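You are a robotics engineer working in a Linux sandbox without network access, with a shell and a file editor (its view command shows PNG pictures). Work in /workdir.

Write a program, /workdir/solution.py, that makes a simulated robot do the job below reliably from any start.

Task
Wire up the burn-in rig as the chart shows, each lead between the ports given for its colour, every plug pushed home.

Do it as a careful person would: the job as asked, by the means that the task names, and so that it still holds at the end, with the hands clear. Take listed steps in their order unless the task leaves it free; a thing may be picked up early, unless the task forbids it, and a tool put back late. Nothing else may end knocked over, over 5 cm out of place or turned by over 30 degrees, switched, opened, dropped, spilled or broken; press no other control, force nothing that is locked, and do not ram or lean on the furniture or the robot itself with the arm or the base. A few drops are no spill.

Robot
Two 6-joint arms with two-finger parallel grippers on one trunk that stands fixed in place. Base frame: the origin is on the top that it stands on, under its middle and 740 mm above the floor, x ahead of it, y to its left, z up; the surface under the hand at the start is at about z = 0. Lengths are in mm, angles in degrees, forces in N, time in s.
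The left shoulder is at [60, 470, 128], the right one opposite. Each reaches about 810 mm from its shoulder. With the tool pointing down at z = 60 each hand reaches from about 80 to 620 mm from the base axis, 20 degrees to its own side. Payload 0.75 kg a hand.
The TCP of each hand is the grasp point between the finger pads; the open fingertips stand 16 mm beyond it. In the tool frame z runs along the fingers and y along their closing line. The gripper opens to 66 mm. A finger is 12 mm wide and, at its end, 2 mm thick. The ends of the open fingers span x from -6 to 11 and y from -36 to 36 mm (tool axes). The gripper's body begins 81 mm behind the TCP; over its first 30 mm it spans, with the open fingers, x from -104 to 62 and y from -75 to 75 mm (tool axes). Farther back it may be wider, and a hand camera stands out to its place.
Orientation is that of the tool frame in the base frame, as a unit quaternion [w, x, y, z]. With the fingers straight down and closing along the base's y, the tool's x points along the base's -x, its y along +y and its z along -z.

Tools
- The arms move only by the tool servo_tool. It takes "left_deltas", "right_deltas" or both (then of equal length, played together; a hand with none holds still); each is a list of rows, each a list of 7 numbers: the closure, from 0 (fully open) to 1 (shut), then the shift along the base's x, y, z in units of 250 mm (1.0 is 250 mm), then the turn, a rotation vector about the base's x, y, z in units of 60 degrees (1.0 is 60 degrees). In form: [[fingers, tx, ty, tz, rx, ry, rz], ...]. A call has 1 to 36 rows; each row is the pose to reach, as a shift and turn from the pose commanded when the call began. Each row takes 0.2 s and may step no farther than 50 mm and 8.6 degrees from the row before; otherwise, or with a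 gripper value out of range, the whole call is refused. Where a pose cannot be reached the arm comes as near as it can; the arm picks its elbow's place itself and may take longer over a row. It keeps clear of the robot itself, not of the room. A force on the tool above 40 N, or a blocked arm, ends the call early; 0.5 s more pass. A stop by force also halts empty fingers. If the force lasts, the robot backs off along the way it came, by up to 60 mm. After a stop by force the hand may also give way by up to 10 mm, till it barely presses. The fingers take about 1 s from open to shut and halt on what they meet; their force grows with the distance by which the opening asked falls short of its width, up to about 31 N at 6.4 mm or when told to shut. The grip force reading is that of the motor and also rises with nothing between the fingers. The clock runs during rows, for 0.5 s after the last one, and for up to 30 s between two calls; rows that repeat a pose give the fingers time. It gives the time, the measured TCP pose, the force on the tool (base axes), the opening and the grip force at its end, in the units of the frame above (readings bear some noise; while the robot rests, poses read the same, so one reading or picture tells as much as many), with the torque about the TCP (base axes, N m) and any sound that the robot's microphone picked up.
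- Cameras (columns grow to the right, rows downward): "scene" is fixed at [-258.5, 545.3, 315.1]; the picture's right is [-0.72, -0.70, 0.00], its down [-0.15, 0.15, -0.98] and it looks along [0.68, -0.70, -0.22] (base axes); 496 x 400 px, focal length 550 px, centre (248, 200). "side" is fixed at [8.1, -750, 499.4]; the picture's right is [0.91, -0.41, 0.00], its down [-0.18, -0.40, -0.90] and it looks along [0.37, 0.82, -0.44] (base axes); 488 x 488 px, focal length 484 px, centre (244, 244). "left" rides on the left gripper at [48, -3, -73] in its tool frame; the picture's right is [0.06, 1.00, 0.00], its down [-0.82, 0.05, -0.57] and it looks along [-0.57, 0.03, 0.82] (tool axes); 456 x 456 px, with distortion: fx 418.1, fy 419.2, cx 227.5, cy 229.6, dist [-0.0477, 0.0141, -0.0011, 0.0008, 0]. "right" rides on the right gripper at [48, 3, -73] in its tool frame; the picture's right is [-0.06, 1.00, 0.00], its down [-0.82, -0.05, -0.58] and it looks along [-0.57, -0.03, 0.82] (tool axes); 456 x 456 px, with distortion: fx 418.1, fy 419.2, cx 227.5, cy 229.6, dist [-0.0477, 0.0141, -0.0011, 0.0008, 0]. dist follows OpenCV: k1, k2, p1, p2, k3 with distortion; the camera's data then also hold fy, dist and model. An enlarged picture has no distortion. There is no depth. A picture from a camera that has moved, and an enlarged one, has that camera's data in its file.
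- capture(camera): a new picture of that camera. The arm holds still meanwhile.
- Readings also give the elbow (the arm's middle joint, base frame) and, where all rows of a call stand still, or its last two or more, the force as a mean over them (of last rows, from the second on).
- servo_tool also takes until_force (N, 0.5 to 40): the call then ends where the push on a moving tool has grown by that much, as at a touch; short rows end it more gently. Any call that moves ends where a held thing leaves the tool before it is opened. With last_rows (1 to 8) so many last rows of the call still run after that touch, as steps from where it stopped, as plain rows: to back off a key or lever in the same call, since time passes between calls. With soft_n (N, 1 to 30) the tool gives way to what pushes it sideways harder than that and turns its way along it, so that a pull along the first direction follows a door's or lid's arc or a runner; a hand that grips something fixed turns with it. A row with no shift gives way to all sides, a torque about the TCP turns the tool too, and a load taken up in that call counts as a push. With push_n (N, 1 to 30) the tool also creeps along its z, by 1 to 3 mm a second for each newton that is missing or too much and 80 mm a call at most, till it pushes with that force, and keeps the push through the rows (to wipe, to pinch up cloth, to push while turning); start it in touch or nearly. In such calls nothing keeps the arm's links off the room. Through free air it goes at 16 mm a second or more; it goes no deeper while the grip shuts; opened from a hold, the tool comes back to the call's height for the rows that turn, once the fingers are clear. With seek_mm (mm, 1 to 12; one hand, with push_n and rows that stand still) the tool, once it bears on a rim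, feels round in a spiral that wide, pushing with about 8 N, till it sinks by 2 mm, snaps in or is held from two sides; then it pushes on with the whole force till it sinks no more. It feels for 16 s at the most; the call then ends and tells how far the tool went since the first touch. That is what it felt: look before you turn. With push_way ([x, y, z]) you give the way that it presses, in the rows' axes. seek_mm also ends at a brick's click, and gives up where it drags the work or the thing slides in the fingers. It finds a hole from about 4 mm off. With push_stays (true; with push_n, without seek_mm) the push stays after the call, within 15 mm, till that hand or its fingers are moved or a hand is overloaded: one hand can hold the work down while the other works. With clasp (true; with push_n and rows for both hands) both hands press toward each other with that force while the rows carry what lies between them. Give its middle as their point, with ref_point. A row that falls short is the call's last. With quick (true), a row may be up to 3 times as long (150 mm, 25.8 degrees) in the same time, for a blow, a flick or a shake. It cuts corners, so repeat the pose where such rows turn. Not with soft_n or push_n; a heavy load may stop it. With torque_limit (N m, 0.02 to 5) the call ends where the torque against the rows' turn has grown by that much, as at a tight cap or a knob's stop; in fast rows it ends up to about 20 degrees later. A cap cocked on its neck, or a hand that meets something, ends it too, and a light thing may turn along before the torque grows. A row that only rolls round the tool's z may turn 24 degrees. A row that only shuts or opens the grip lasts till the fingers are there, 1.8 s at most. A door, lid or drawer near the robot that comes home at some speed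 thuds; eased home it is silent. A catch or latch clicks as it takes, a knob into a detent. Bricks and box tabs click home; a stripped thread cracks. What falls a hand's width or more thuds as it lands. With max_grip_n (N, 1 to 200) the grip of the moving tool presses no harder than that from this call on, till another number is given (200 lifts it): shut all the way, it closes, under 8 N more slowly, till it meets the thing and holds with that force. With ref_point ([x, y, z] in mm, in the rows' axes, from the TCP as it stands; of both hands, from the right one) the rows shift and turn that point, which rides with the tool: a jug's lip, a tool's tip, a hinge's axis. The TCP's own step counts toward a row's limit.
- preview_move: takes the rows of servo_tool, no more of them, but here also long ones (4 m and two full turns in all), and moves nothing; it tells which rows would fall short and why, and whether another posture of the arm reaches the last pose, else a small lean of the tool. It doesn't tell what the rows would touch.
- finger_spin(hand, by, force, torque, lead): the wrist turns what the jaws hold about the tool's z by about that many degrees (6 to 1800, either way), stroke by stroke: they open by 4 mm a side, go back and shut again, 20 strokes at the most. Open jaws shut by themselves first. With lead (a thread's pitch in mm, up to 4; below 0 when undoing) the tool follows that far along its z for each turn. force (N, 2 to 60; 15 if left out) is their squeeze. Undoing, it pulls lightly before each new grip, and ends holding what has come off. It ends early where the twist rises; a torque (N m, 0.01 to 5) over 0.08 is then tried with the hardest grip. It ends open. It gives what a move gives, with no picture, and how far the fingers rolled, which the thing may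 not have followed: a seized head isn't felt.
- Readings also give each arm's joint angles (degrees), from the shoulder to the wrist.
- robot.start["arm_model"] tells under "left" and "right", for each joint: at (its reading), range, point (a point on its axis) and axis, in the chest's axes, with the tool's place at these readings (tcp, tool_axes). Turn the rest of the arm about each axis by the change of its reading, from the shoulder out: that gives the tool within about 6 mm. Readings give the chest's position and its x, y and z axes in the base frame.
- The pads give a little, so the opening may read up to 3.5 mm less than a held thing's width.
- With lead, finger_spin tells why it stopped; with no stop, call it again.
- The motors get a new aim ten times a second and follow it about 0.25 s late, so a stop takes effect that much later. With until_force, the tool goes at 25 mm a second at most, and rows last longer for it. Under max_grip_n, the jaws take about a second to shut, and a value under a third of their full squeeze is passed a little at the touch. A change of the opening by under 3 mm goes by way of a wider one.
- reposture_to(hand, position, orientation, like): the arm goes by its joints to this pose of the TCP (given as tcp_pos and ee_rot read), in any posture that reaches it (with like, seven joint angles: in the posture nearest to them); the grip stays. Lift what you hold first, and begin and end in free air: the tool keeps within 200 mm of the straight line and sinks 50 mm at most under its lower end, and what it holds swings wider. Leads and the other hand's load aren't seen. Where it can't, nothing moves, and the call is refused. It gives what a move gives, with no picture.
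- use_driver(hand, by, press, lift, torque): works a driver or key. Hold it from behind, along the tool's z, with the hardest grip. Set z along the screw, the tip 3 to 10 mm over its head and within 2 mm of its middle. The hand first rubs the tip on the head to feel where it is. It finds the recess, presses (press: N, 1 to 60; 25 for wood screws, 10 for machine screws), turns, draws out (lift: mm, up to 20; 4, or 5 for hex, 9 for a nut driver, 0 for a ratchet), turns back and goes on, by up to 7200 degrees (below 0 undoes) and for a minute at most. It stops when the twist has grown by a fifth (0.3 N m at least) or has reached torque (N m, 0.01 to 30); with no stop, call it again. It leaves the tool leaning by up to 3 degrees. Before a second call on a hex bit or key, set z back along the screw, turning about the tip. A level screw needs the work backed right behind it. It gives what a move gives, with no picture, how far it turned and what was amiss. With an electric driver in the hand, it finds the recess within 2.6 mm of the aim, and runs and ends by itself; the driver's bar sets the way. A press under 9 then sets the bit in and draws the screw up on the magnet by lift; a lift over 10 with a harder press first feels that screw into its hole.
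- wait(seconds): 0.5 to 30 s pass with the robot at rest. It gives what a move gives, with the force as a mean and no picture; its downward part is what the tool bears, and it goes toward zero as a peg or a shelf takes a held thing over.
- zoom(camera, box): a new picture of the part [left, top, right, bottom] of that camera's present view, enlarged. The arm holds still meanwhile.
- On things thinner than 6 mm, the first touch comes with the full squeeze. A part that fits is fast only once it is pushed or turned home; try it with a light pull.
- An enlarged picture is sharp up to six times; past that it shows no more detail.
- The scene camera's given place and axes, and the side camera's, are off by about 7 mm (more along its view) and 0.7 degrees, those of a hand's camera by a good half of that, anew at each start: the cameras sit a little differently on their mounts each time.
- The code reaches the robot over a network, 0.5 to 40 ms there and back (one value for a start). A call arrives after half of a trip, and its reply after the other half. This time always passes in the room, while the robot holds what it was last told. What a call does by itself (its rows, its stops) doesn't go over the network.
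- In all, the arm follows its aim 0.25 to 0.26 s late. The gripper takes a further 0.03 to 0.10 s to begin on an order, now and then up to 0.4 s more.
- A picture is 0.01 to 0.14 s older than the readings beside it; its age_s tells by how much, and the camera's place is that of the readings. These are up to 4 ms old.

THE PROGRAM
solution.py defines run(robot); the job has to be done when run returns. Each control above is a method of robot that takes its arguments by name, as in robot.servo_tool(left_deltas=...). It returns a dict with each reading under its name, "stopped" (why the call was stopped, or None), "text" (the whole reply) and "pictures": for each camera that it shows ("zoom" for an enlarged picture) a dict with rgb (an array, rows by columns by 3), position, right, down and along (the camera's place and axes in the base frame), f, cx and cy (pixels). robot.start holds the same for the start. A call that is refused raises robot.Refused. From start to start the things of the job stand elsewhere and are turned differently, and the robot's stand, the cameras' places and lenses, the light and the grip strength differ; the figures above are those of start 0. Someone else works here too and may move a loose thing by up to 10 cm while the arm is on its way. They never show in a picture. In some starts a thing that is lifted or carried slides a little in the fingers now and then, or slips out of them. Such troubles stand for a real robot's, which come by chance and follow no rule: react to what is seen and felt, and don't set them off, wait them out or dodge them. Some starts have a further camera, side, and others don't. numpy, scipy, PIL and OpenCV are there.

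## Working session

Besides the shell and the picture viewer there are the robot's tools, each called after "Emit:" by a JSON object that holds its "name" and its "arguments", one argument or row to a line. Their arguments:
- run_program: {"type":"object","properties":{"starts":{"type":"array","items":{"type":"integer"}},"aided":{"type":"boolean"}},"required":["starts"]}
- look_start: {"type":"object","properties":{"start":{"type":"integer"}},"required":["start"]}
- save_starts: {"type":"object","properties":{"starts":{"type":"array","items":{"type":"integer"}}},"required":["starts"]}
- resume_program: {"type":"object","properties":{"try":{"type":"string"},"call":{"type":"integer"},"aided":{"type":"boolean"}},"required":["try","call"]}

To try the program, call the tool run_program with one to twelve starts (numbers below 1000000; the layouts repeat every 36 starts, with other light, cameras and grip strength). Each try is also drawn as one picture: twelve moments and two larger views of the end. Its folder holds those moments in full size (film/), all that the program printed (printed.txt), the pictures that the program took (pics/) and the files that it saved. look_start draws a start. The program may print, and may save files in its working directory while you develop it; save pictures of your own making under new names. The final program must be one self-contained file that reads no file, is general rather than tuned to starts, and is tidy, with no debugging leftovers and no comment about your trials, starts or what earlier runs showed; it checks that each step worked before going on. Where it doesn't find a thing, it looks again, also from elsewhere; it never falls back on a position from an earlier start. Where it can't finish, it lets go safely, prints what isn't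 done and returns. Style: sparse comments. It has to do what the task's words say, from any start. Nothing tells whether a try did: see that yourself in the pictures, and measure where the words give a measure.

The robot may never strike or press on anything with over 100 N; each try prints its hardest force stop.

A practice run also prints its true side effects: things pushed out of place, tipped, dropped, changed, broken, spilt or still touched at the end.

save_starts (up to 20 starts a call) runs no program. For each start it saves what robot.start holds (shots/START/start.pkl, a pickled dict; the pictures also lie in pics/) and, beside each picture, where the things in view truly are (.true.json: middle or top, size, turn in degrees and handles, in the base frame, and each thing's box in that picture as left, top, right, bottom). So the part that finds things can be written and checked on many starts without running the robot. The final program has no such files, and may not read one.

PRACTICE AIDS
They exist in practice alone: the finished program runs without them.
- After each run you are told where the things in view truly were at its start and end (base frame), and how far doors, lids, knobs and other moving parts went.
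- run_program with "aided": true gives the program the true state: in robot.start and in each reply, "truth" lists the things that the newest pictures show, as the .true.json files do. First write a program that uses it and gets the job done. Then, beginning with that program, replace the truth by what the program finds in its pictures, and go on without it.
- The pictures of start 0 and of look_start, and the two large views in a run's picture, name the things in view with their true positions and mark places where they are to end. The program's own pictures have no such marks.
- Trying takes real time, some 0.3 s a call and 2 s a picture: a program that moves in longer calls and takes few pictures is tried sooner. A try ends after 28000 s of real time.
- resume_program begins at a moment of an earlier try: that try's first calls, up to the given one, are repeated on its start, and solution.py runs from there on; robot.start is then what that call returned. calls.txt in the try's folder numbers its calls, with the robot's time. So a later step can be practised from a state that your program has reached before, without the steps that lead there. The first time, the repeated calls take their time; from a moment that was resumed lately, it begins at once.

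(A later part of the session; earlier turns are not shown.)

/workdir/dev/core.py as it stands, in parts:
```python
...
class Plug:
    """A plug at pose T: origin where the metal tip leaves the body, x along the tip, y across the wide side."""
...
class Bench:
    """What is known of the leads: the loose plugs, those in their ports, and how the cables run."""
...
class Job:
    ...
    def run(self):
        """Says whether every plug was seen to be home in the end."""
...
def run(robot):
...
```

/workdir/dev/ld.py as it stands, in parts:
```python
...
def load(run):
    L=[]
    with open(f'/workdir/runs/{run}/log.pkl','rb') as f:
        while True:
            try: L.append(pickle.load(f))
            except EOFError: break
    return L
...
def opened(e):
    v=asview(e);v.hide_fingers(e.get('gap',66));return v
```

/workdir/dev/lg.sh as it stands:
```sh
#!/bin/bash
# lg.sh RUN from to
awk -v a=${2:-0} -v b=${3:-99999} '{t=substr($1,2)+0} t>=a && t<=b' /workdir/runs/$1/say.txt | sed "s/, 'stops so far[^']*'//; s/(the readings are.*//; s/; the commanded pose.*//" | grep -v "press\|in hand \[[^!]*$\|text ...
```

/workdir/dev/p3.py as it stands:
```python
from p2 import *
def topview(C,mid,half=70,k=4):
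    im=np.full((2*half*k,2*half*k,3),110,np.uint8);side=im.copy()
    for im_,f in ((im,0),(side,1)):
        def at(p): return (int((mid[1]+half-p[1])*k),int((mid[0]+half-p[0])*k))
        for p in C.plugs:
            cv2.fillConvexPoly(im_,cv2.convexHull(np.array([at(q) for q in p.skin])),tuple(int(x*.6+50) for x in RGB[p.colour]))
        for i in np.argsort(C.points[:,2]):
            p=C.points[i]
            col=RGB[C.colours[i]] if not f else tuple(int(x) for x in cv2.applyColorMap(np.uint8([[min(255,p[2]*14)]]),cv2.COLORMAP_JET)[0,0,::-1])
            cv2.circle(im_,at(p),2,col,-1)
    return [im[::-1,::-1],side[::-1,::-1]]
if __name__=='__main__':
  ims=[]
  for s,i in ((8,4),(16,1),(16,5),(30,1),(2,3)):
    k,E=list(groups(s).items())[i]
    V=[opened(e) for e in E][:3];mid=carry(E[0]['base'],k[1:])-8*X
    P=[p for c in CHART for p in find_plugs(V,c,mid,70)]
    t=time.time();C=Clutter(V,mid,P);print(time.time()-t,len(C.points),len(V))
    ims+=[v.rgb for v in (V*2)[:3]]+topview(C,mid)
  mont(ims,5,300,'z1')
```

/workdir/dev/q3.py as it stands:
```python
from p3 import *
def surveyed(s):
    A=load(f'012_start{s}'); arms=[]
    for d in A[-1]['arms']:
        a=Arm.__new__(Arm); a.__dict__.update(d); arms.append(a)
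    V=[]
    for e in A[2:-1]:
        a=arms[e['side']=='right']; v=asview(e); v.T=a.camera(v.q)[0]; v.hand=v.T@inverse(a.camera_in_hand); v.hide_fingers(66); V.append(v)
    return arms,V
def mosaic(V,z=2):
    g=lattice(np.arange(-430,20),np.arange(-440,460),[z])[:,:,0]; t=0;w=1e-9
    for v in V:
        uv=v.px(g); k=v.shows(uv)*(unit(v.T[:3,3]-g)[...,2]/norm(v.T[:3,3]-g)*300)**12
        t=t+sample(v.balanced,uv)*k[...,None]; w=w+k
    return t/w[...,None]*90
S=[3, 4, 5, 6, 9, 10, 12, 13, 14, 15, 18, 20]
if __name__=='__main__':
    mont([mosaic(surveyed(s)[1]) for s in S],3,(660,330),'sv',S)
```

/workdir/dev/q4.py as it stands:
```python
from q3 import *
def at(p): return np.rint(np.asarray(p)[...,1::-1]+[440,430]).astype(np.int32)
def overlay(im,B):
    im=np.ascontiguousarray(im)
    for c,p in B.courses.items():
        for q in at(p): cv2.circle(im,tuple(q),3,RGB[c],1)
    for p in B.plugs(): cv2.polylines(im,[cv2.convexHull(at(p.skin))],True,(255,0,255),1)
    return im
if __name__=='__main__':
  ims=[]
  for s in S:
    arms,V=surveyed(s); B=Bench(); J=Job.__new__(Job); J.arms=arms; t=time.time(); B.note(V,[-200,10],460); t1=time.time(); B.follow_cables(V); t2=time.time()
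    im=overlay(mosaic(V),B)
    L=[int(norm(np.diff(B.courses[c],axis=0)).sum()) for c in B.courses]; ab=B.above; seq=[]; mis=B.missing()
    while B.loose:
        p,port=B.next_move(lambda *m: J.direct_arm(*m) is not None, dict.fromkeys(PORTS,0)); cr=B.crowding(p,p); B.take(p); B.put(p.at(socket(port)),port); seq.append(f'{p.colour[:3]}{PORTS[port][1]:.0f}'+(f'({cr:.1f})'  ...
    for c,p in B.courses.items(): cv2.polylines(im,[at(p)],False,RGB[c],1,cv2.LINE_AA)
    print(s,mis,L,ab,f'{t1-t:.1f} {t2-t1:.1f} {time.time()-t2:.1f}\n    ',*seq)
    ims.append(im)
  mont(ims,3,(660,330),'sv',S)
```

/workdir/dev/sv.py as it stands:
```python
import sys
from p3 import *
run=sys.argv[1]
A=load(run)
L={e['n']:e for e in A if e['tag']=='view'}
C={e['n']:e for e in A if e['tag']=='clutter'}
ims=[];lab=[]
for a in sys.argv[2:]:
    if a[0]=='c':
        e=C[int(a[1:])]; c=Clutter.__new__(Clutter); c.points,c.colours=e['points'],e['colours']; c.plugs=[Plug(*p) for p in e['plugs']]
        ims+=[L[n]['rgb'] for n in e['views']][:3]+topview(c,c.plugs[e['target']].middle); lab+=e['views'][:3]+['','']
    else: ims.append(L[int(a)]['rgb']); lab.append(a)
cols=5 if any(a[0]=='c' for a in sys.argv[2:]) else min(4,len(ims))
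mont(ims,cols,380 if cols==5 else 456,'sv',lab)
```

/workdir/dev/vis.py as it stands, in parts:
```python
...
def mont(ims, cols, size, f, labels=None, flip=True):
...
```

```bash
cd /workdir && dev/lg.sh 013_start10 | grep -v "  grip\|  pick tilt 25.*cost 0.0" | sed 's/ trap 0.0//; s/ real [0-9]*//' | awk '!/survey/ || ++n>4' | head -120
```

```text
[37s v11] begin [-467.    82.9   -1.8]
[89s v23] HANDLE left black dc [-64.4, 184.6, 5.3] y-9 r8 p-2 m0.83 f0.82 SUPPLY OUT
[103s v25]   in hand [  4.8   0.4  -1.2   0.1 -10.9  -0.4]  !! slid
[113s v25]   !! push failed
[173s v29]   !! NOT SEATED SUPPLY OUT 0
[180s v29]   LAY blac(-75,228,0,m0.00) crowding 0.0
[223s v41] HANDLE left black dc [-71.3, 141.3, 5.4] y-23 r8 p-0 m0.92 f0.84 HUB DC
[250s v43]   SEATED HUB DC 1
[261s v46] !! moved in inspect
[272s v49] HANDLE left black dc [-57.3, 238.3, 5.2] y1 r-8 p-1 m0.96 f0.82 SUPPLY OUT
[295s v51]   SEATED SUPPLY OUT 2
[332s v63] HANDLE right red usb-a [-106.8, -19.4, 4.8] y9 r1 p0 m0.99 f1.00 HUB 1
[353s v64]   LAY reda(-92,51,0,m0.00) crowding 0.0
[393s v76] HANDLE left red usb-a [-92.3, 49.9, 7.5] y-0 r2 p-8 m0.98 f1.00 HUB 1
[429s v78]   SEATED HUB 1 3
[442s v81] HANDLE right red usb-c [-93.0, -58.7, 4.3] y-45 r-5 p1 m0.98 f1.00 DOCK A IN
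[475s v83]   SEATED DOCK A IN 4
[500s v92] survey yela(-37,316,-3) yelc(-37,270,-4) blua(-44,-108,-8) bluc(-52,-152,-14) grek(-131,95,-22) grek(-149,52,-22) whik(-102,-247,-11) whik(-111,-292,-12)
[518s v95] HANDLE right blue usb-a [-43.6, -107.7, 4.8] y-8 r1 p1 m0.99 f1.00 HUB 3
[548s v97]   SEATED HUB 3 5
[559s v100] HANDLE right blue usb-c [-50.7, -148.2, 4.5] y-38 r3 p1 m0.98 f1.00 LOGGER USB
[583s v102]   SEATED LOGGER USB 6
[608s v111] survey yela(-37,316,-3) yelc(-37,269,-4) grek(-132,95,-22) grek(-149,52,-22) whik(-110,-292,-12) whik(-102,-247,-11)
[624s v114] HANDLE left yellow usb-c [-37.4, 269.6, 4.4] y-4 r-1 p1 m0.94 f1.00 DOCK B IN
[624s v114]   pick tilt 25 yaw -4 low 0.8 gap 25 run 0 back 0 cost 1.1 harm 0.8
[647s v115]   LAY yelc(-75,116,0,m0.00) crowding 0.0
[671s v124] survey yela(-34,311,26) yelc(-72,116,-9) grek(-131,95,-21) grek(-148,53,-21) whik(-111,-292,-12) whik(-102,-247,-11)
[688s v127] HANDLE right green jack [-148.3, 52.1, 4.9] y-21 r4 p-1 m0.86 f0.99 DOCK A SENSE trap 0.8
[688s v127]   TUG
[700s v127]   text None ['heard: pop']
[728s v136] survey yela(-34,311,26) yelc(-76,72,-44) grek(-203,26,1) grek(-133,94,-12) whik(-111,-292,-12) whik(-102,-247,-11)
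[748s v139] HANDLE right white jack [-102.2, -246.8, 4.6] y-11 r-1 p-0 m0.95 f0.95 DOCK B SENSE
[773s v141]   SEATED DOCK B SENSE 7
[784s v144] HANDLE right white jack [-107.8, -288.5, 5.3] y-37 r0 p1 m0.88 f0.98 LOGGER B
[810s v146]   SEATED LOGGER B 8
[835s v155] survey yela(-34,311,26) yelc(-76,72,-45) grek(-203,26,1) grek(-133,94,-11)
[854s v158] HANDLE right green jack [-203.0, 26.1, 4.6] y2 r3 p0 m0.95 f1.00 DOCK A SENSE
[854s v158]   pick tilt 15 yaw 2 low 0.8 gap 21 run 0 back 0 cost 0.3 harm 0.0
[880s v160]   SEATED DOCK A SENSE 9
[889s v163] HANDLE right green jack [-134.0, 93.3, 4.9] y-10 r2 p1 m0.82 f0.91 LOGGER A
[889s v163]   pick tilt 25 yaw -10 low 0.8 gap 23 run -35 back 31.5 cost 1.4 harm 0.0
[902s v164] !! Trying again: the fingers closed to 0.0 mm on the green plug
[915s v167] HANDLE right green jack [-111.0, 89.2, 4.5] y30 r4 p1 m0.99 f1.00 LOGGER A
[943s v176] survey yela(-34,311,26) yelc(-69,78,-58) grek(-111,89,30)
[960s v179] HANDLE right green jack [-111.6, 89.1, 5.1] y30 r3 p1 m0.99 f1.00 LOGGER A trap 0.8
[960s v179]   TUG
[973s v179]   text None ['heard: pop']
[1001s v188] survey yela(-33,311,27) yelc(-98,83,-33) grek(-233,105,43)
[1020s v191] HANDLE right green jack [-233.2, 105.3, 4.5] y44 r6 p1 m0.95 f1.00 LOGGER A
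[1020s v191]   pick tilt 25 yaw 44 low 0.8 gap 21 run 0 back 0 cost 0.2 harm 0.1
[1052s v193]   SEATED LOGGER A 10
[1077s v202] survey yela(-34,311,27) yelc(-96,80,-40)
[1090s v205] HANDLE left yellow usb-a [-34.8, 310.8, 4.0] y27 r2 p-0 m0.94 f1.00 HUB 2
[1118s v207]   SEATED HUB 2 11
[1133s v210] HANDLE right yellow usb-c [-89.7, 67.4, 4.6] y-9 r-3 p2 m0.95 f1.00 DOCK B IN
[1133s v210]   pick tilt 25 yaw -9 low 0.8 gap 25 run 0 back 23.5 cost 0.3 harm 0.0
[1163s v212]   SEATED DOCK B IN 12
[1163s v212] check 12
[1243s v236] checked False
[1243s v236] !! search 0
[1243s v236] check 2
[1260s v240] checked False
[1285s v249] survey reda(-150,57,57) redc(-75,48,49)
[1304s v252] HANDLE right red usb-c [-75.4, 48.8, 5.3] y49 r-0 p-4 m0.83 f0.98 DOCK A IN trap 0.2
[1304s v252]   TUG
[1319s v252]   text None ['heard: pop']
[1348s v261] survey reda(-155,9,68) redc(-197,-120,-98,EDGE,m0.48)
[1369s v264] HANDLE right red usb-a [-154.5, 9.0, 5.2] y68 r1 p0 m0.83 f1.00 HUB 1
[1393s v265]   LAY reda(-92,48,0,m0.00) crowding 0.0
[1418s v274] survey reda(-107,44,36) !! missing ['red']
[1436s v277] HANDLE right red usb-a [-107.2, 44.0, 5.4] y36 r3 p-1 m0.94 f1.00 HUB 1
[1462s v278]   LAY reda(-92,51,0,m0.00) crowding 0.0
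[1487s v287] survey reda(-103,46,34) !! missing ['red']
[1505s v290] HANDLE right red usb-a [-103.6, 46.2, 5.4] y34 r1 p-1 m0.95 f1.00 HUB 1
[1526s v291]   LAY reda(-92,54,0,m0.00) crowding 0.0
[1551s v300] survey reda(-104,48,37) !! missing ['red']
[1569s v303] HANDLE right red usb-a [-104.6, 48.1, 5.1] y37 r2 p-0 m0.97 f1.00 HUB 1
[1590s v304]   LAY reda(-92,48,0,m0.00) crowding 0.0
[1615s v313] survey reda(-101,44,31) !! missing ['red']
[1632s v316] HANDLE right red usb-a [-100.9, 44.3, 5.2] y31 r1 p-1 m0.98 f1.00 HUB 1
[1652s v317]   LAY reda(-92,51,0,m0.00) crowding 0.0
[1676s v326] survey reda(-103,47,34) redc(-134,9,59,m0.65)
[1693s v329] HANDLE right red usb-c [-134.5, 8.8, 5.0] y60 r5 p1 m0.69 f0.79 DOCK A IN
[1693s v329]   pick tilt 25 yaw 60 low 0.8 gap 25 run 0 back 0 cost 0.3 harm 0.0
[1716s v330]   LAY redc(-92,20,30,m0.00) crowding 0.0
[1741s v339] survey reda(-118,58,51,EDGE) redc(-94,18,50)
[1759s v342] HANDLE right red usb-c [-93.8, 18.2, 8.1] y50 r8 p2 m0.89 f1.00 DOCK A IN trap 0.2
[1770s v343] !! Trying again: the fingers closed to 14.0 mm on the red plug
[1799s v352] survey reda(-118,58,52,EDGE) redc(-94,18,52)
[1815s v355] HANDLE right red usb-c [-93.5, 18.7, 8.0] y51 r12 p1 m0.85 f1.00 DOCK A IN trap 0.2
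[1815s v355]   TUG
[1853s v364] survey reda(-138,60,47,EDGE,m0.62) redc(-151,28,68,m0.63)
[1872s v367] HANDLE right red usb-c [-151.8, 28.2, 5.4] y68 r2 p-3 m0.84 f0.71 DOCK A IN
[1872s v367]   TUG
[1917s v376] survey reda(-169,33,33) redc(-256,28,120)
[1934s v379] HANDLE right red usb-c [-257.2, 28.1, 4.6] y119 r-2 p-0 m0.97 f1.00 DOCK A IN
[1961s v381]   SEATED DOCK A IN 11
[1975s v384] HANDLE left red usb-a [-170.7, 34.1, 6.2] y35 r-0 p-1 m0.95 f1.00 HUB 1
[2003s v393] survey reda(-171,34,36)
[2020s v396] HANDLE left red usb-a [-170.6, 34.4, 6.0] y35 r-4 p-1 m0.89 f1.00 HUB 1
[2020s v396]   pick tilt 25 yaw 215 low 1.3 gap 27 run 0 back 0 cost 1.6 harm 0.0
[2046s v397]   LAY reda(-177,91,0,m0.00) crowding 0.0
[2062s v400] HANDLE left red usb-a [-173.8, 88.7, 5.5] y28 r-1 p-1 m0.96 f1.00 HUB 1
[2091s v402]   SEATED HUB 1 12
[2091s v402] check 12
[2110s v408] HANDLE left red usb-a [-16.2, 149.9, 25.8] y6 r-2 p-2 m0.96 f1.00 HUB 1
[2110s v408]   pick tilt 25 yaw 6 low 21.1 gap 29 run 0 back 28.0 cost 0.3 harm 0.0
[2120s v409]   text None ['heard: pop']
[2142s v410]   SEATED HUB 1 12
[2142s v410] checked False
[2142s v410] check 12
[2197s v426] HANDLE right yellow usb-c [-14.3, -72.0, 24.7] y-14 r2 p-1 m0.93 f1.00 DOCK B IN
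[2197s v426]   pick tilt 25 yaw -14 low 20.5 gap 25 run 0 back 23.5 cost 0.3 harm 0.0
[2207s v427]   text None ['heard: pop']
[2225s v428]   SEATED DOCK B IN 11
[2225s v428] checked False
[2225s v428] !! search 1
[2225s v428] check 1
[2231s v430] checked False
[2257s v439] survey blua(-32,28,32)
```

```bash
cd /workdir && dev/lg.sh 013_start10 2257 | grep -v "  grip\|  pick tilt 25.*cost 0.0" | sed 's/ trap 0.0//; s/ real [0-9]*//' | head -40; for s in 0 5 6 12 18 21 22 23 24; do echo "== $s"; dev/lg.sh 013_start$s | grep  -A0 "!!\|TUG\|LAY\|pop\|check\|END" | grep -v '^--' | cut -c1-130; done
```

```text
[2257s v439] survey blua(-32,28,32)
[2274s v442] HANDLE right blue usb-a [-31.7, 28.1, 5.2] y33 r-1 p0 m0.92 f1.00 HUB 3 trap 0.2
[2274s v442]   TUG
[2286s v442]   text None ['heard: pop']
[2292s v442]   text None ['heard: pop, pop']
[2314s v451] survey blua(-123,78,51,m0.66)
[2330s v454] HANDLE right blue usb-a [-123.1, 78.2, 5.2] y51 r-1 p-2 m0.68 f0.90 HUB 3 trap 0.5
[2330s v454]   TUG
[2368s v463] survey blua(-142,9,77)
[2382s v466] HANDLE right blue usb-a [-142.1, 9.1, 5.4] y79 r-1 p-1 m0.83 f1.00 HUB 3 trap 0.2
[2382s v466]   pick tilt 15 yaw 79 low 4.1 gap 25.5 run 0 back 28.0 cost 2.5 harm 0.9
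[2408s v468]   !! push failed
[2429s v469]   SEATED HUB 3 12
[2429s v469] check 12
[2488s v487] HANDLE left black dc [-14.0, 252.9, 22.1] y-1 r-4 p5 m0.78 f0.56 SUPPLY OUT
[2488s v487]   pick tilt 25 yaw -1 low 16.9 gap 24 run 0 back 28.0 cost 0.3 harm 0.0
[2491s v488] !! moved in pick
[2516s v497] survey blac(-48,-382,105,m0.62) redc(-108,-19,-9) yelc(-21,-50,4)
[2531s v500] HANDLE right yellow usb-c [-22.0, -50.2, 7.5] y4 r1 p-12 m0.93 f1.00 DOCK B IN
[2531s v500]   pick tilt 32 yaw 4 low 4.3 gap 23 run 0 back 0 cost 0.5 harm 0.0
[2546s v502]   in hand [ 5.7 -0.  -2.1  0.  -0.9  0. ]  !! slid
[2551s v502] !! too long
[2551s v502] END
== 0
[325s v66] !! moved in inspect
[396s v80]   !! push failed
[492s v95]   LAY reda(-75,46,0,m0.00) crowding 0.0
[681s v127]   LAY yelc(-75,71,-30,m0.00) crowding 0.0
[913s v175]   TUG
[1002s v189] check 12
[1085s v212]   text None ['heard: pop']
[1102s v213] checked False
[1102s v213] check 12
[1183s v237] checked True
[1186s v237] END real 2139
== 5
[105s v25]   in hand [ 5.2  0.3 -1.8  0.  -9.1 -0.4]  !! slid
[116s v25]   !! push failed
[168s v29]   !! NOT SEATED SUPPLY OUT 0
[176s v29]   LAY blac(-75,229,0,m0.00) crowding 0.0
[486s v89]   LAY reda(-109,54,30,m0.00) crowding 0.0
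[549s v102]   LAY yelc(-75,80,-30,m0.00) crowding 0.0
[851s v157] !! moved in inspect
[963s v179] !! moved in inspect
[999s v184] check 12
[1080s v208] checked True
[1084s v208] END real 1922
== 6
[376s v77] survey blac(-122,108,-12) blac(-105,147,-4) redc(-101,-56,45,m0.66) yela(-129,258,17) yelc(-113,215,10) !! missing ['re
[394s v80] !! moved in inspect
[430s v84]   LAY yelc(-143,80,-30,m0.00) crowding 0.0
[569s v112] survey redc(-102,-58,46,m0.63) yela(-129,258,18) yelc(-142,82,-31) !! missing ['red']
[586s v115]   TUG
[660s v128] !! Trying again: the fingers closed to 0.4 mm on the red plug
[732s v141]   LAY reda(-75,106,30,m0.00) crowding 0.0
[782s v153]   TUG
[800s v153] !! Trying again: the fingers closed to 0.0 mm on the red cable
[946s v183] !! moved in pick
[983s v187]   LAY reda(-75,137,0,m0.00) crowding 0.0
[1114s v209] !! moved in inspect
[1156s v214] check 12
[1239s v237]   text None ['heard: pop']
[1255s v238] checked False
[1255s v238] check 12
[1336s v262] checked True
[1339s v262] END real 2465
== 12
[363s v71]   LAY reda(-92,47,0,m0.00) crowding 0.0
[514s v101]   LAY reda(-92,31,0,m0.00) crowding 0.0
[594s v117]   LAY reda(-92,34,0,m0.00) crowding 0.0
[676s v133]   LAY reda(-92,36,0,m0.00) crowding 0.0
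[781s v151] !! Trying again: the left arm was stopped: stopped in row 8 (left hand): the held thing left the tool
[926s v179] survey yela(-42,263,-25) yelc(-68,178,-41) bluc(-115,-107,47,EDGE,m0.60) !! missing ['blue']
[942s v182]   TUG
[1012s v195] !! Trying again: the right arm was stopped: stopped in row 5 (right hand): the force on the tool passed its limit at 
[1079s v208]   LAY yelc(-75,71,-30,m0.00) crowding 0.0
[1124s v220]   TUG
[1209s v233]   LAY yelc(-75,71,-30,m0.00) crowding 0.0
[1296s v250] !! moved in inspect
[1378s v267]   TUG
[1468s v284] !! moved in inspect
[1509s v289] check 12
[1589s v313] checked True
[1593s v313] END real 2752
== 18
[366s v67]   LAY redc(-75,-72,0,m0.00) crowding 0.0
[457s v85] !! moved in pick
[600s v109]   in hand [ 5.  -0.1 -1.9  0.  -4.2  0.1]  !! slid
[628s v112] !! moved in inspect
[678s v125] !! moved in pick
[768s v143] !! moved in pick
[808s v147]   LAY yelc(-143,224,0,m0.00) crowding 0.1
[896s v164] !! moved in inspect
[929s v169] check 12
[1025s v194]   text None ['heard: pop']
[1038s v195] checked False
[1038s v195] check 12
[1120s v219] checked True
[1124s v219] END real 2057
== 21
[328s v64]   TUG
[520s v96]   LAY yelc(-75,80,0,m0.00) crowding 0.0
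[653s v118]   !! push failed
[886s v157]   !! push failed
[897s v158] check 12
[976s v182] checked True
[980s v182] END real 1849
== 22
[108s v25]   in hand [ 4.9 -0.1 -2.7  0.  -7.   0.1]  !! slid
[120s v25]   !! push failed
[176s v29]   !! NOT SEATED LOGGER A 0
[187s v29]   LAY grek(-109,-102,-30,m0.00) crowding 0.0
[488s v81]   !! push failed
[488s v81] !! Trying again: row 1 steps farther than a row can; nothing moved
[795s v132]   LAY yelc(-109,80,0,m0.00) crowding 0.0
[874s v149] !! moved in inspect
[1037s v173]   !! push failed
[1052s v174] check 12
[1117s v191]   text None ['heard: pop']
[1121s v192]   in hand [ 4.6 -0.  -2.6  0.  -9.2 -0.1]  !! slid
[1131s v192]   !! push failed
[1191s v196]   !! NOT SEATED SUPPLY OUT 11
[1199s v196]   LAY blac(-75,299,0,m0.00) crowding 0.0
[1199s v196] checked False
[1234s v201] check 12
[1316s v225] checked True
[1320s v225] END real 2475
== 23
[295s v58] survey blac(-68,202,-17) blac(-81,159,-17) reda(-99,-68,36,m0.57) yela(-58,304,-10) yelc(-65,258,-10) blua(-128,-144,-2
[332s v62]   LAY yelc(-92,80,-30,m0.00) crowding 0.0
[356s v71] survey blac(-81,159,-17) blac(-68,202,-17) reda(-99,-67,36,m0.63) yela(-54,298,23) yelc(-90,80,-35) blua(-128,-144,-20)
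[430s v85] survey blac(-68,202,-17) blac(-81,159,-17) reda(-99,-67,36,m0.60) yelc(-68,61,-11) blua(-128,-144,-20) bluc(-143,-188,-
[503s v99] survey blac(-67,202,-17) blac(-81,158,-17) reda(-99,-68,36,m0.48) blua(-128,-144,-20) bluc(-143,-188,-21) !! missing ['
[575s v113] survey blac(-81,158,-17) reda(-100,-68,35,m0.46) blua(-128,-144,-20) bluc(-143,-188,-20) !! missing ['red']
[645s v127] survey reda(-113,-81,-126,m0.53) blua(-128,-144,-20) bluc(-143,-188,-21) !! missing ['red']
[664s v130] !! moved in inspect
[740s v144] survey reda(-108,-84,-120,m0.47) bluc(-175,-164,-57) !! missing ['red']
[787s v149]   !! push failed
[827s v159] survey reda(-109,-83,-122,m0.47) !! missing ['red']
[844s v162]   TUG
[858s v162] !! Trying again: the fingers closed to 0.0 mm on the red cable
[885s v171] survey reda(-96,-71,33,m0.54) !! missing ['red']
[901s v174]   TUG
[911s v174] !! Trying again: the fingers closed to 0.0 mm on the red cable
[938s v183] survey reda(-96,-71,33,m0.55) !! missing ['red']
[954s v186]   TUG
[969s v186] !! Trying again: the fingers closed to 0.0 mm on the red cable
[997s v195] survey reda(-95,-71,33,m0.54) !! missing ['red']
[1036s v199] !! Trying again: the right arm was stopped: stopped in row 4 (right hand): the arm was blocked
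[1040s v199] !! search 0
[1040s v199] check 2
[1056s v203] checked False
[1125s v216]   LAY reda(-194,49,30,m0.00) crowding 0.0
[1166s v228]   TUG
[1259s v242]   !! push failed
[1321s v248] check 12
[1369s v261]   text None ['heard: pop']
[1381s v262] checked False
[1381s v262] check 12
[1435s v277]   text None ['heard: pop']
[1448s v278] checked False
[1448s v278] check 12
[1529s v302] checked True
[1533s v302] END real 2868
== 24
[147s v30]   in hand [  5.5   0.   -1.7   0.  -10.4  -0.2]  !! slid
[157s v30]   !! push failed
[217s v34]   !! NOT SEATED HUB DC 1
[225s v34]   LAY blac(-92,177,0,m0.00) crowding 0.0
[378s v58]   !! push failed
[568s v90]   LAY grek(-75,78,0,m0.00) crowding 0.0
[605s v95]   in hand [ 5.4 -0.3 -1.5  0.  -2.4  0.4]  !! slid
[810s v130]   LAY blua(-143,-44,0,m0.00) crowding 0.0
[1024s v168] check 12
[1105s v192] checked True
[1109s v192] END real 2036
```

```bash
cd /workdir/dev && cat > sm.py <<'EOF'
"""sm.py RUN [n...]: mosaics of the surveys"""
from q4 import *
def surveys(run):
    A=load(run); L={e['n']:e for e in A if e['tag']=='view'}
    return L,{e['n']:e for e in A if e['tag']=='survey'},A
def bench_of(e):
    B=Bench(); B.loose=[Plug(*p) for p in e['loose']]; B.seated={k:Plug(*p) for k,p in e['seated'].items()}; B.courses=dict(e['courses']); B.above=e['above']; return B
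def pic(L,e,over=True):
    im=np.ascontiguousarray(mosaic([opened(L[n]) for n in e['views']],4))
    if over:
        for p in bench_of(e).loose: cv2.polylines(im,[cv2.convexHull(at(p.skin))],True,(255,0,255),1)
    return im[70:,110:-90][::-1,::-1]
if __name__=='__main__':
    ims=[];lab=[]
    for a in sys.argv[1:]:
        run,*ns=a.split(':'); L,S_,_=surveys(run)
        for n in (map(int,ns[0].split(',')) if ns else S_):
            ims.append(pic(L,S_[n])); lab.append(f'{run[9:]} v{n}')
    mont(ims,3,(630,342),'sv',lab)
EOF
python3 sm.py 013_start10:20,92,111,124,136,155,176,188,202,249,261,274
```

```text
(no output)
```

View /workdir/v/sv.png

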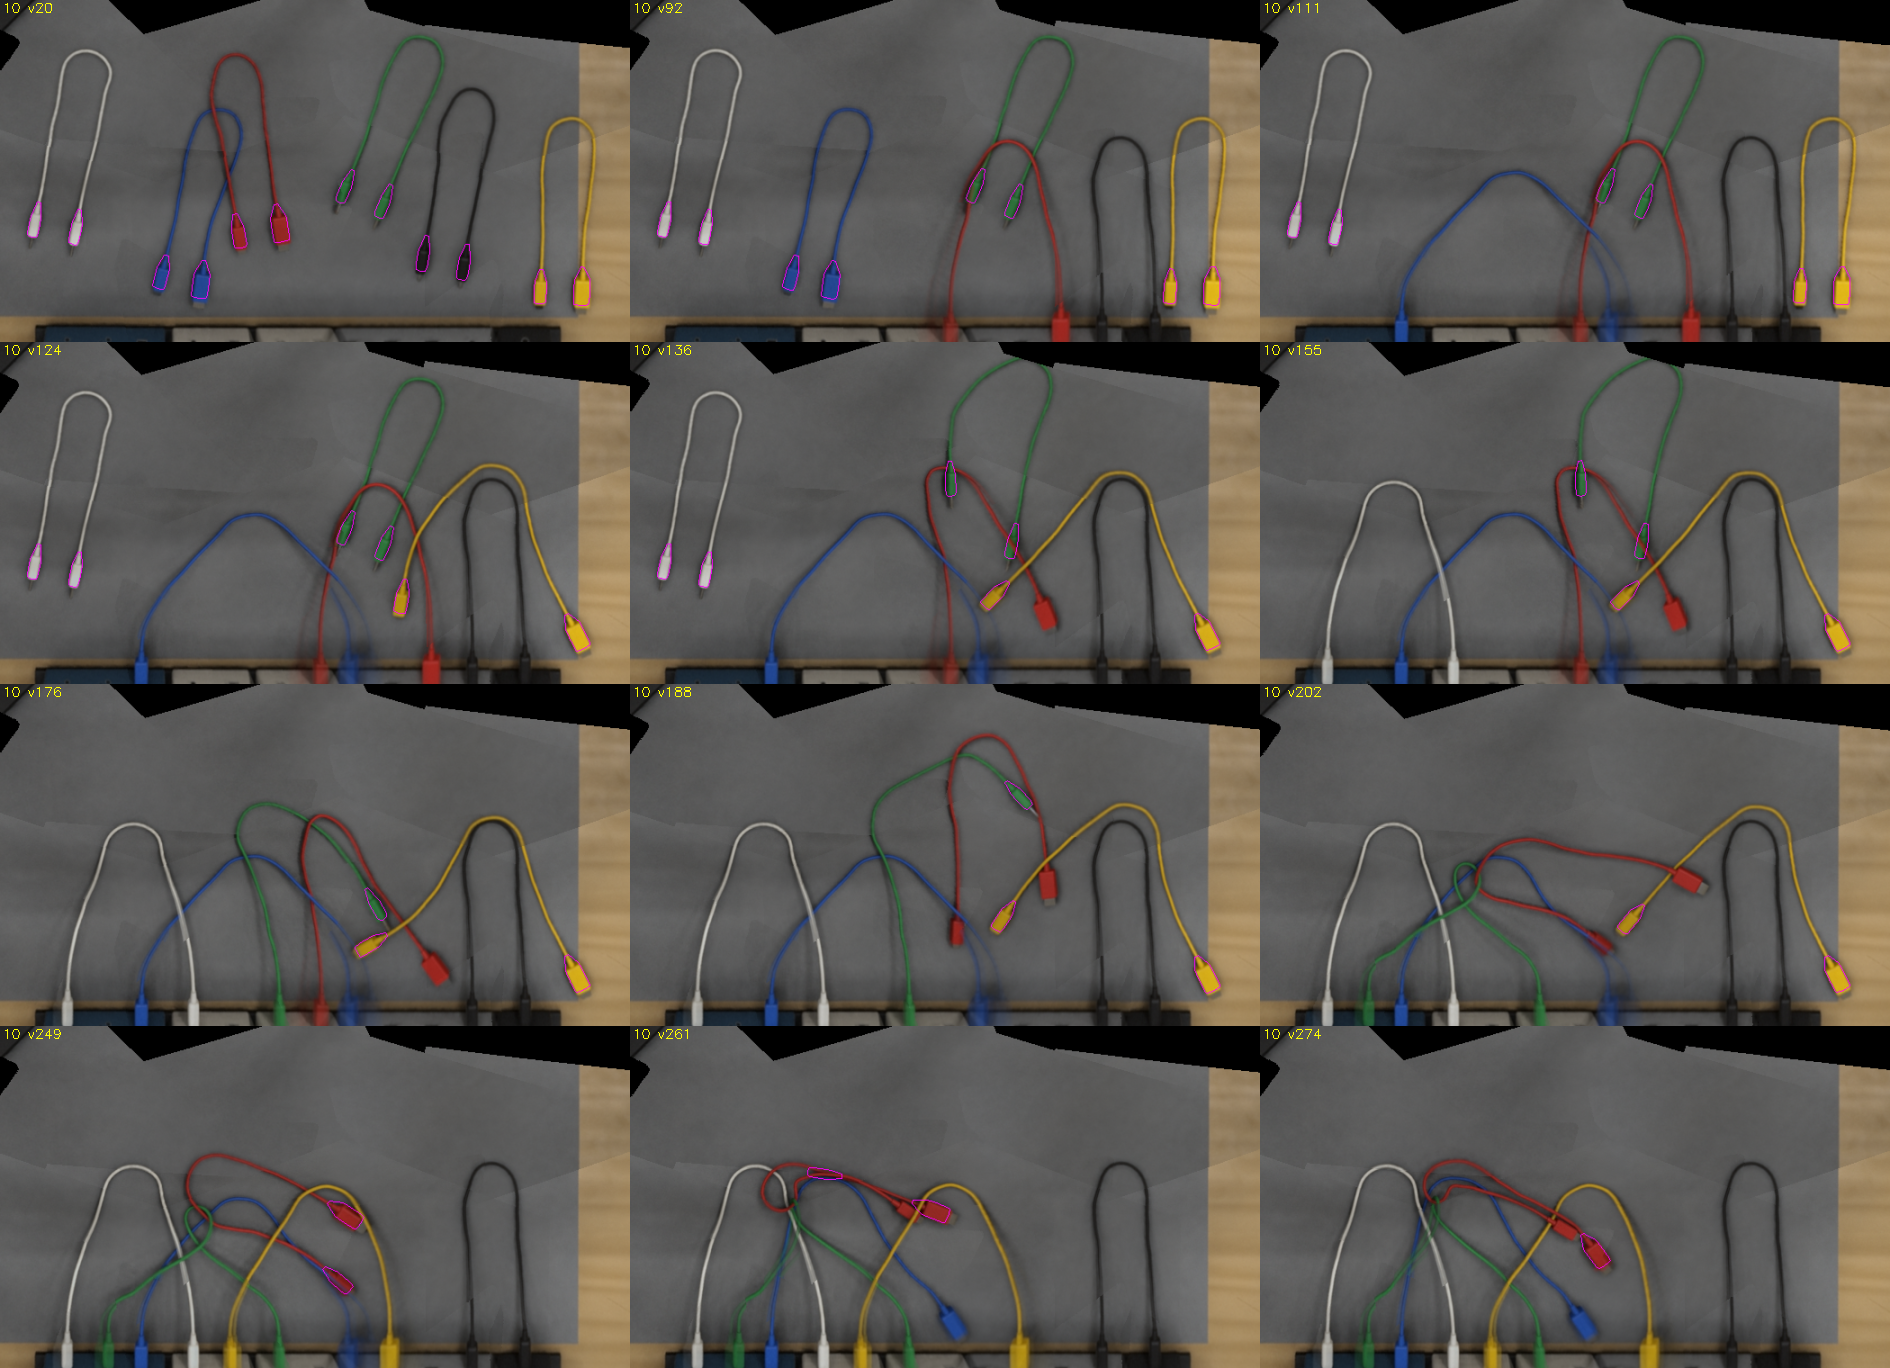

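```bash
cd /workdir/dev && for s in 0 2 3 6 12 23; do echo $s $(grep -o "v[0-9]*\] survey" ../runs/013_start$s/say.txt | tr -dc '0-9\n'); done; python3 sm.py 013_start3:20,39,58,71,97,124,156,168,240 013_start2:20,67,85,98,117,130
```

```text
0 20 39 58 75 91 104 123 136 155 172 184
2 20 34 48 67 85 98 117 130 142 154 168 181 195 208 227 243 258 274 296
3 20 39 58 71 84 97 111 124 140 156 168 185 204 223 240 254 268 282 296 310 324 338 352 366
6 20 39 58 77 93 112 124 137 150 162 179 201
12 20 34 48 67 80 97 113 129 147 160 179 191 204 217 229 242 264 276
23 20 39 58 71 85 99 113 127 144 159 171 183 195 212 225 237
```

View /workdir/v/sv.png

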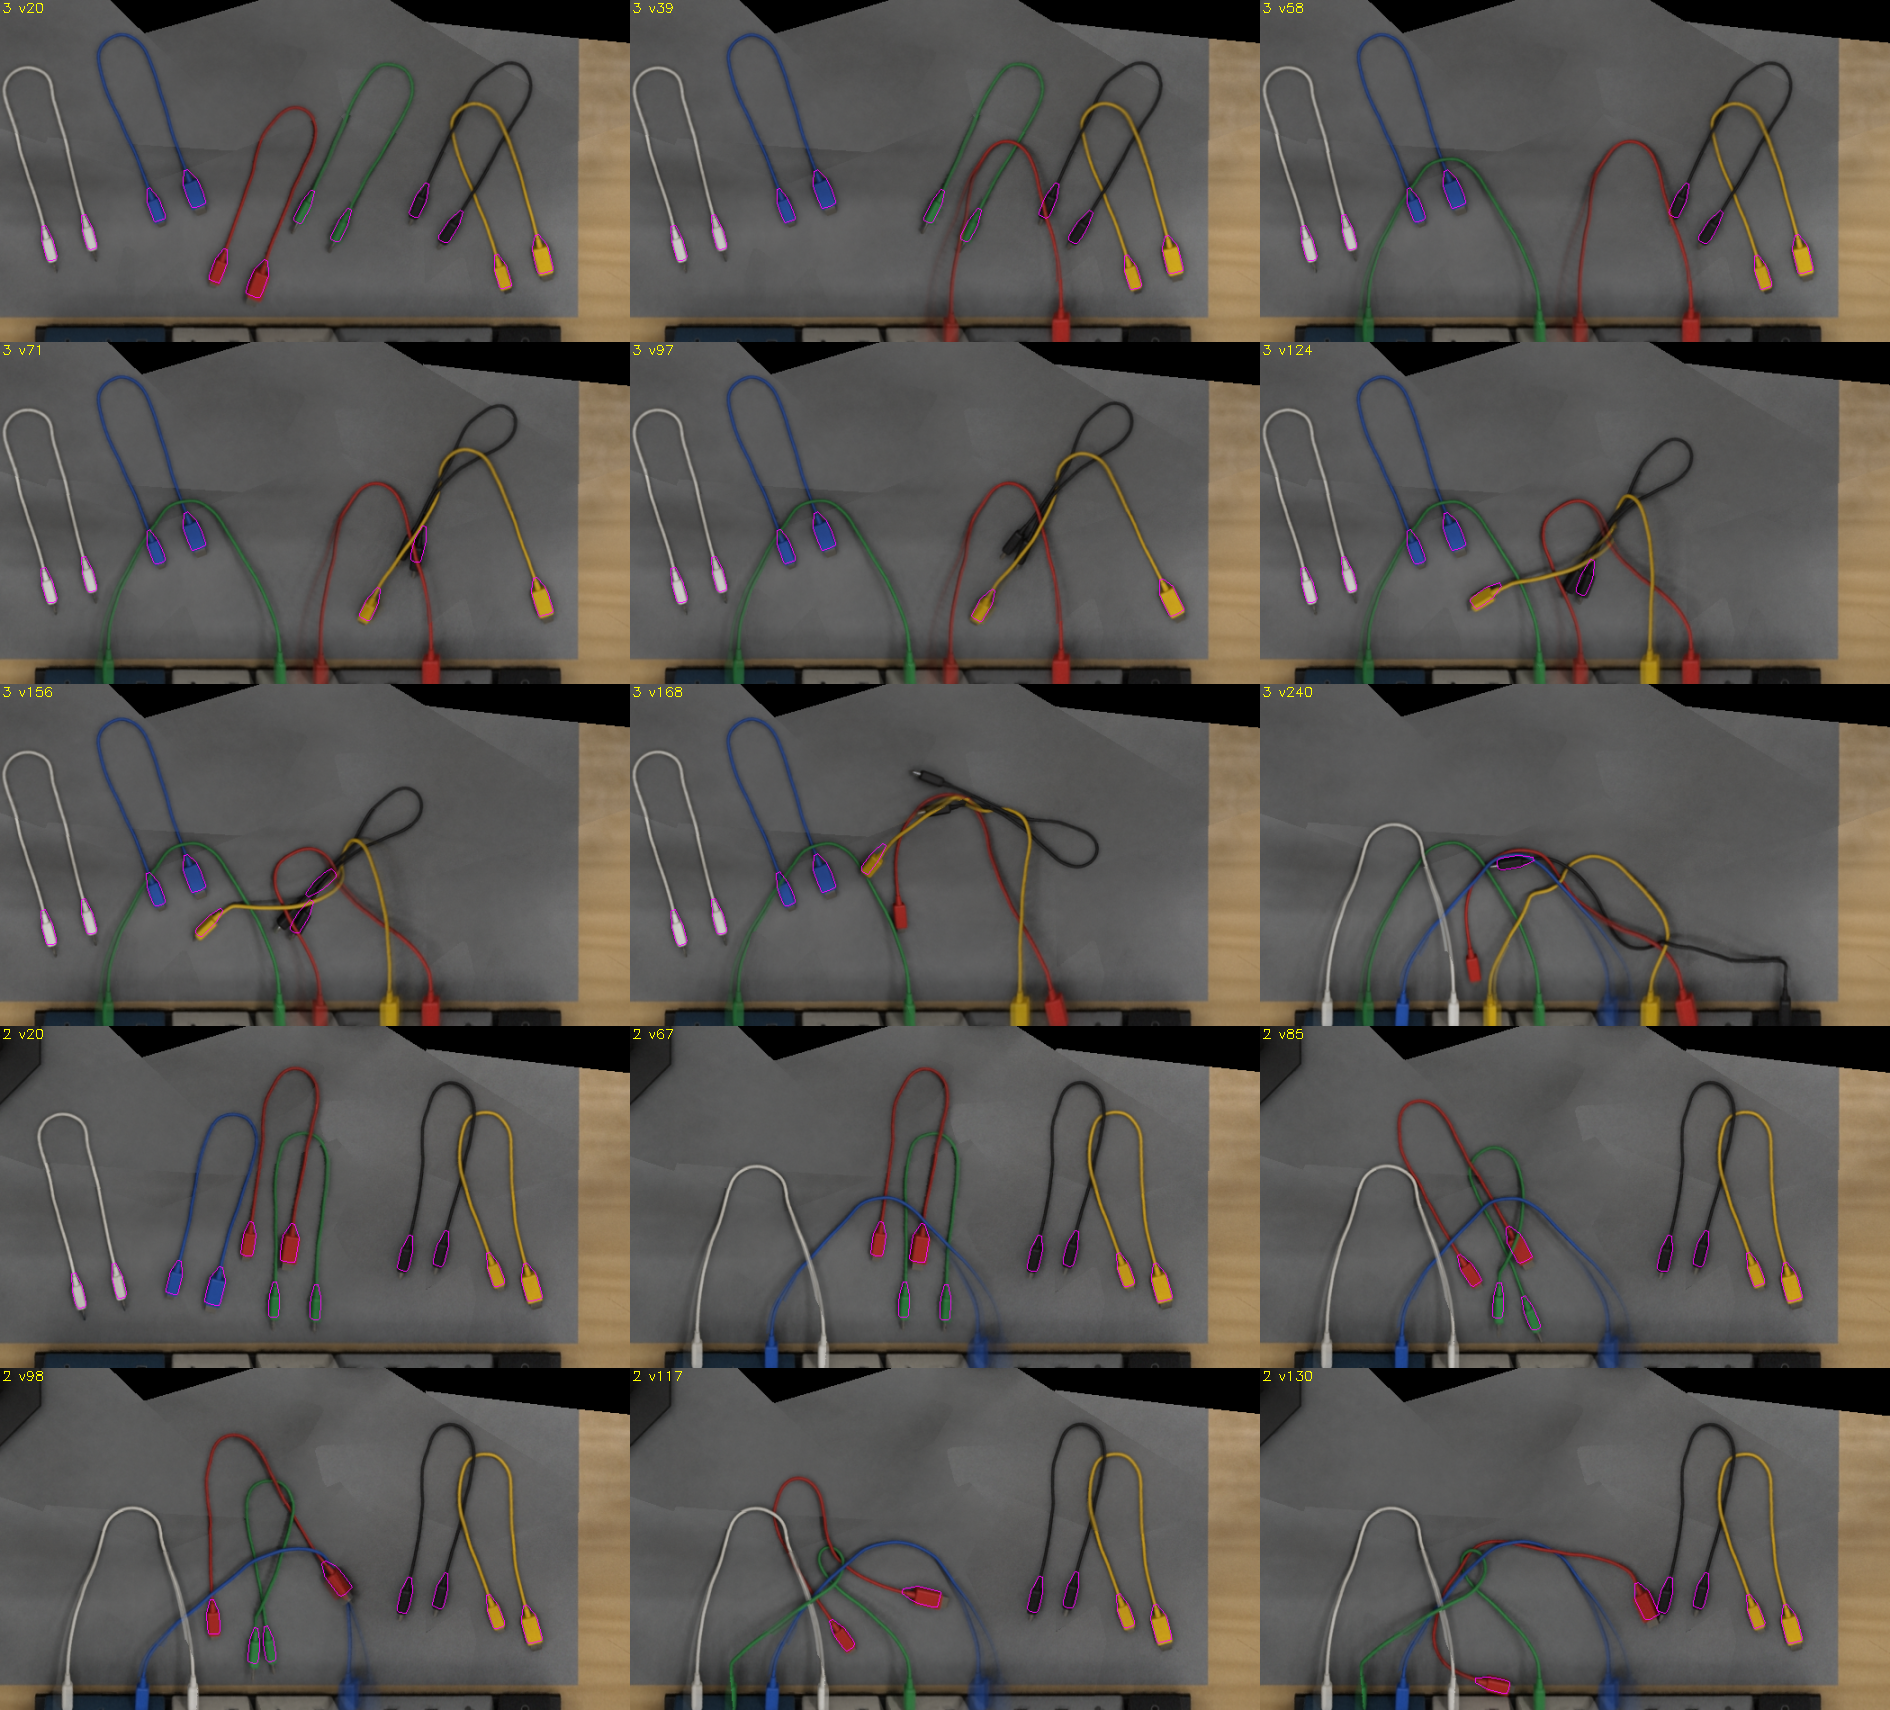

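```bash
cd /workdir && for s in 0 2 3 6 10 12 21 23; do grep -B1 -A6 TUG runs/013_start$s/say.txt | grep -v "stops so far: 1, the hardest at 40 N'\]$" | grep "HANDLE\|down\|grip\|pop" | cut -c1-110 | sed "s/^/$s /"; done | awk '/HANDLE/{printf "\n%s", $0; next} {sub(/^[^]]*\]/,""); sub(/\] .*/,"]"); printf " |%s", $0}' | grep down; cd dev; python3 sv.py 013_start10 c127 c179 c252 c442
```

```text
0 [913s v175] HANDLE right blue usb-a [-127.4, -137.4, 5.3] y7 r1 p0 m0.76 f0.89 HUB 3 trap 0.0 real 1688 |   down [-227.7 -204.8   15.9] |   grip 2.0 low -0.2
0 [970s v187] HANDLE right blue usb-a [-197.8, -187.9, 8.1] y109 r-6 p-5 m0.95 f1.00 HUB 3 trap 0.0 real 1786 |   down [-196.6 -191.3   21.6]
2 [724s v133] HANDLE right red usb-c [-8.7, -67.0, 4.8] y77 r-14 p1 m0.89 f1.00 DOCK A IN trap 0.0 real 1475 |   down [ -60.6 -136.    15.9] |   grip 1.4 low -0.2 |   text stopped in row 5 (right hand): the force on the tool passed its limit at 40 N (the readings
2 [782s v145] HANDLE right red usb-c [-15.5, -37.6, 4.2] y7 r4 p1 m0.92 f0.99 DOCK A IN trap 0.0 real 1589 |   down [-58.6 -43.3  15.9]
2 [1289s v249] HANDLE left black dc [-113.7, 106.4, 6.3] y52 r-8 p4 m0.76 f0.75 HUB DC trap 0.0 real 2457 |   down [-166.4   22.2   17.4]
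3 [782s v159] HANDLE left black dc [-97.4, 2.6, 5.3] y-31 r2 p-0 m0.80 f0.67 SUPPLY OUT trap 0.0 real 1502 |   down [-119.7   16.3   15.9] |   grip 2.0 low 4.3 |   text None ['heard: pop']
6 [586s v115] HANDLE right red usb-c [-100.4, -82.5, 4.0] y33 r-0 p-0 m0.65 f0.92 DOCK A IN trap 0.0 real 1150 |   down [-116.8  -93.8   15.9] |   grip 2.2 low -0.2
6 [649s v127] HANDLE right red usb-c [-109.1, 16.2, 4.5] y74 r1 p-0 m0.86 f0.98 DOCK A IN trap 0.2 real 1249 |   down [-116.6   -9.5   18.5]
6 [782s v153] HANDLE right red usb-c [-84.8, 110.3, 4.6] y82 r2 p0 m0.83 f0.66 DOCK A IN trap 0.0 real 1505 |   down [-83.8  86.7  15.9] |   grip 0.0 low 5.0
10 [688s v127] HANDLE right green jack [-148.3, 52.1, 4.9] y-21 r4 p-1 m0.86 f0.99 DOCK A SENSE trap 0.8 real 125 |   down [-225.6   81.3   15.9] |   grip 1.6 low -0.8 |   text None ['heard: pop']
10 [960s v179] HANDLE right green jack [-111.6, 89.1, 5.1] y30 r3 p1 m0.99 f1.00 LOGGER A trap 0.8 real 1717 |   down [-165.4   55.3   15.9] |   grip 2.1 low -0.6 |   text None ['heard: pop']
10 [1304s v252] HANDLE right red usb-c [-75.4, 48.8, 5.3] y49 r-0 p-4 m0.83 f0.98 DOCK A IN trap 0.2 real 2276 |   down [-132.9  -59.5   15.9] |   grip 1.6 low -0.3 |   text None ['heard: pop']
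10 [1815s v355] HANDLE right red usb-c [-93.5, 18.7, 8.0] y51 r12 p1 m0.85 f1.00 DOCK A IN trap 0.2 real 3192 |   down [-115.5  -10.2   15.9] |   grip 1.2 low -0.2
10 [1872s v367] HANDLE right red usb-c [-151.8, 28.2, 5.4] y68 r2 p-3 m0.84 f0.71 DOCK A IN trap 0.0 real 3296 |   down [-160.    11.    15.9] |   grip 1.2 low 1.5
10 [1934s v379] HANDLE right red usb-c [-257.2, 28.1, 4.6] y119 r-2 p-0 m0.97 f1.00 DOCK A IN trap 0.0 real 3407 |   down [-255.4   24.9   19. ]
10 [2274s v442] HANDLE right blue usb-a [-31.7, 28.1, 5.2] y33 r-1 p0 m0.92 f1.00 HUB 3 trap 0.2 real 3995 |   down [-82.1 -12.7  15.9] |   grip 2.3 low 0.1 |   text None ['heard: pop'] |   text None ['heard: pop'] |   text None ['heard: pop, pop']
10 [2330s v454] HANDLE right blue usb-a [-123.1, 78.2, 5.2] y51 r-1 p-2 m0.68 f0.90 HUB 3 trap 0.5 real 4098 |   down [-198.2  -66.4   15.9] |   grip 2.3 low -0.2
10 [2382s v466] HANDLE right blue usb-a [-142.1, 9.1, 5.4] y79 r-1 p-1 m0.83 f1.00 HUB 3 trap 0.2 real 4190 |   down [-140.5    7.9   21.8]
12 [942s v182] HANDLE right blue usb-c [-115.6, -106.6, 5.6] y48 r101 p-14 m0.53 f0.64 LOGGER USB trap 0.0 real 1 |   down [-178.9 -158.    15.9] |   grip 2.4 low 0.4
12 [1001s v194] HANDLE right blue usb-a [-205.0, -210.4, 5.2] y17 r0 p-0 m0.81 f0.96 HUB 3 trap 0.0 real 1762 |   down [-225.7 -216.6   19. ]
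12 [1124s v220] HANDLE left yellow usb-a [-28.8, 260.4, 5.6] y9 r0 p1 m0.74 f0.97 HUB 2 trap 0.0 real 1948 |   down [-188.3  247.5   15.9] |   grip 2.7 low -0.3
12 [1378s v267] HANDLE right blue usb-a [-204.3, -209.9, 4.6] y16 r2 p1 m0.88 f0.95 HUB 3 trap 0.0 real 2381 |   down [-224.  -214.1   15.9]
21 [328s v64] HANDLE right red usb-a [-61.4, -30.8, 5.0] y11 r3 p-0 m0.87 f0.96 HUB 1 trap 0.0 real 622 |   down [-126.7  -40.    15.9] |   grip 1.9 low -0.3
21 [381s v76] HANDLE left red usb-a [-108.5, 17.4, 4.8] y22 r-1 p0 m0.99 f1.00 HUB 1 trap 0.0 real 713 |   down [-111.9   16.1   19. ]
23 [844s v162] HANDLE right red usb-a [-95.6, -70.6, 6.3] y34 r-1 p-3 m0.63 f0.72 HUB 1 trap 0.0 real 1600 |   down [-197.2  -48.2   15.9] |   grip 0.0 low -0.6
23 [901s v174] HANDLE right red usb-a [-95.6, -70.7, 5.8] y33 r4 p-4 m0.64 f0.87 HUB 1 trap 0.0 real 1680 |   down [-197.2  -48.2   15.9] |   grip 0.0 low -0.5
23 [954s v186] HANDLE right red usb-a [-95.7, -70.8, 5.9] y33 r3 p-3 m0.65 f0.87 HUB 1 trap 0.0 real 1753 |   down [-197.2  -48.2   15.9] |   grip 0.0 low -0.4
23 [1166s v228] HANDLE right red usb-c [-15.1, -106.3, 4.9] y27 r-1 p1 m0.91 f1.00 DOCK A IN trap 0.0 real 2152 |   down [-164.8 -132.    15.9] |   grip 2.0 low -0.0
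```

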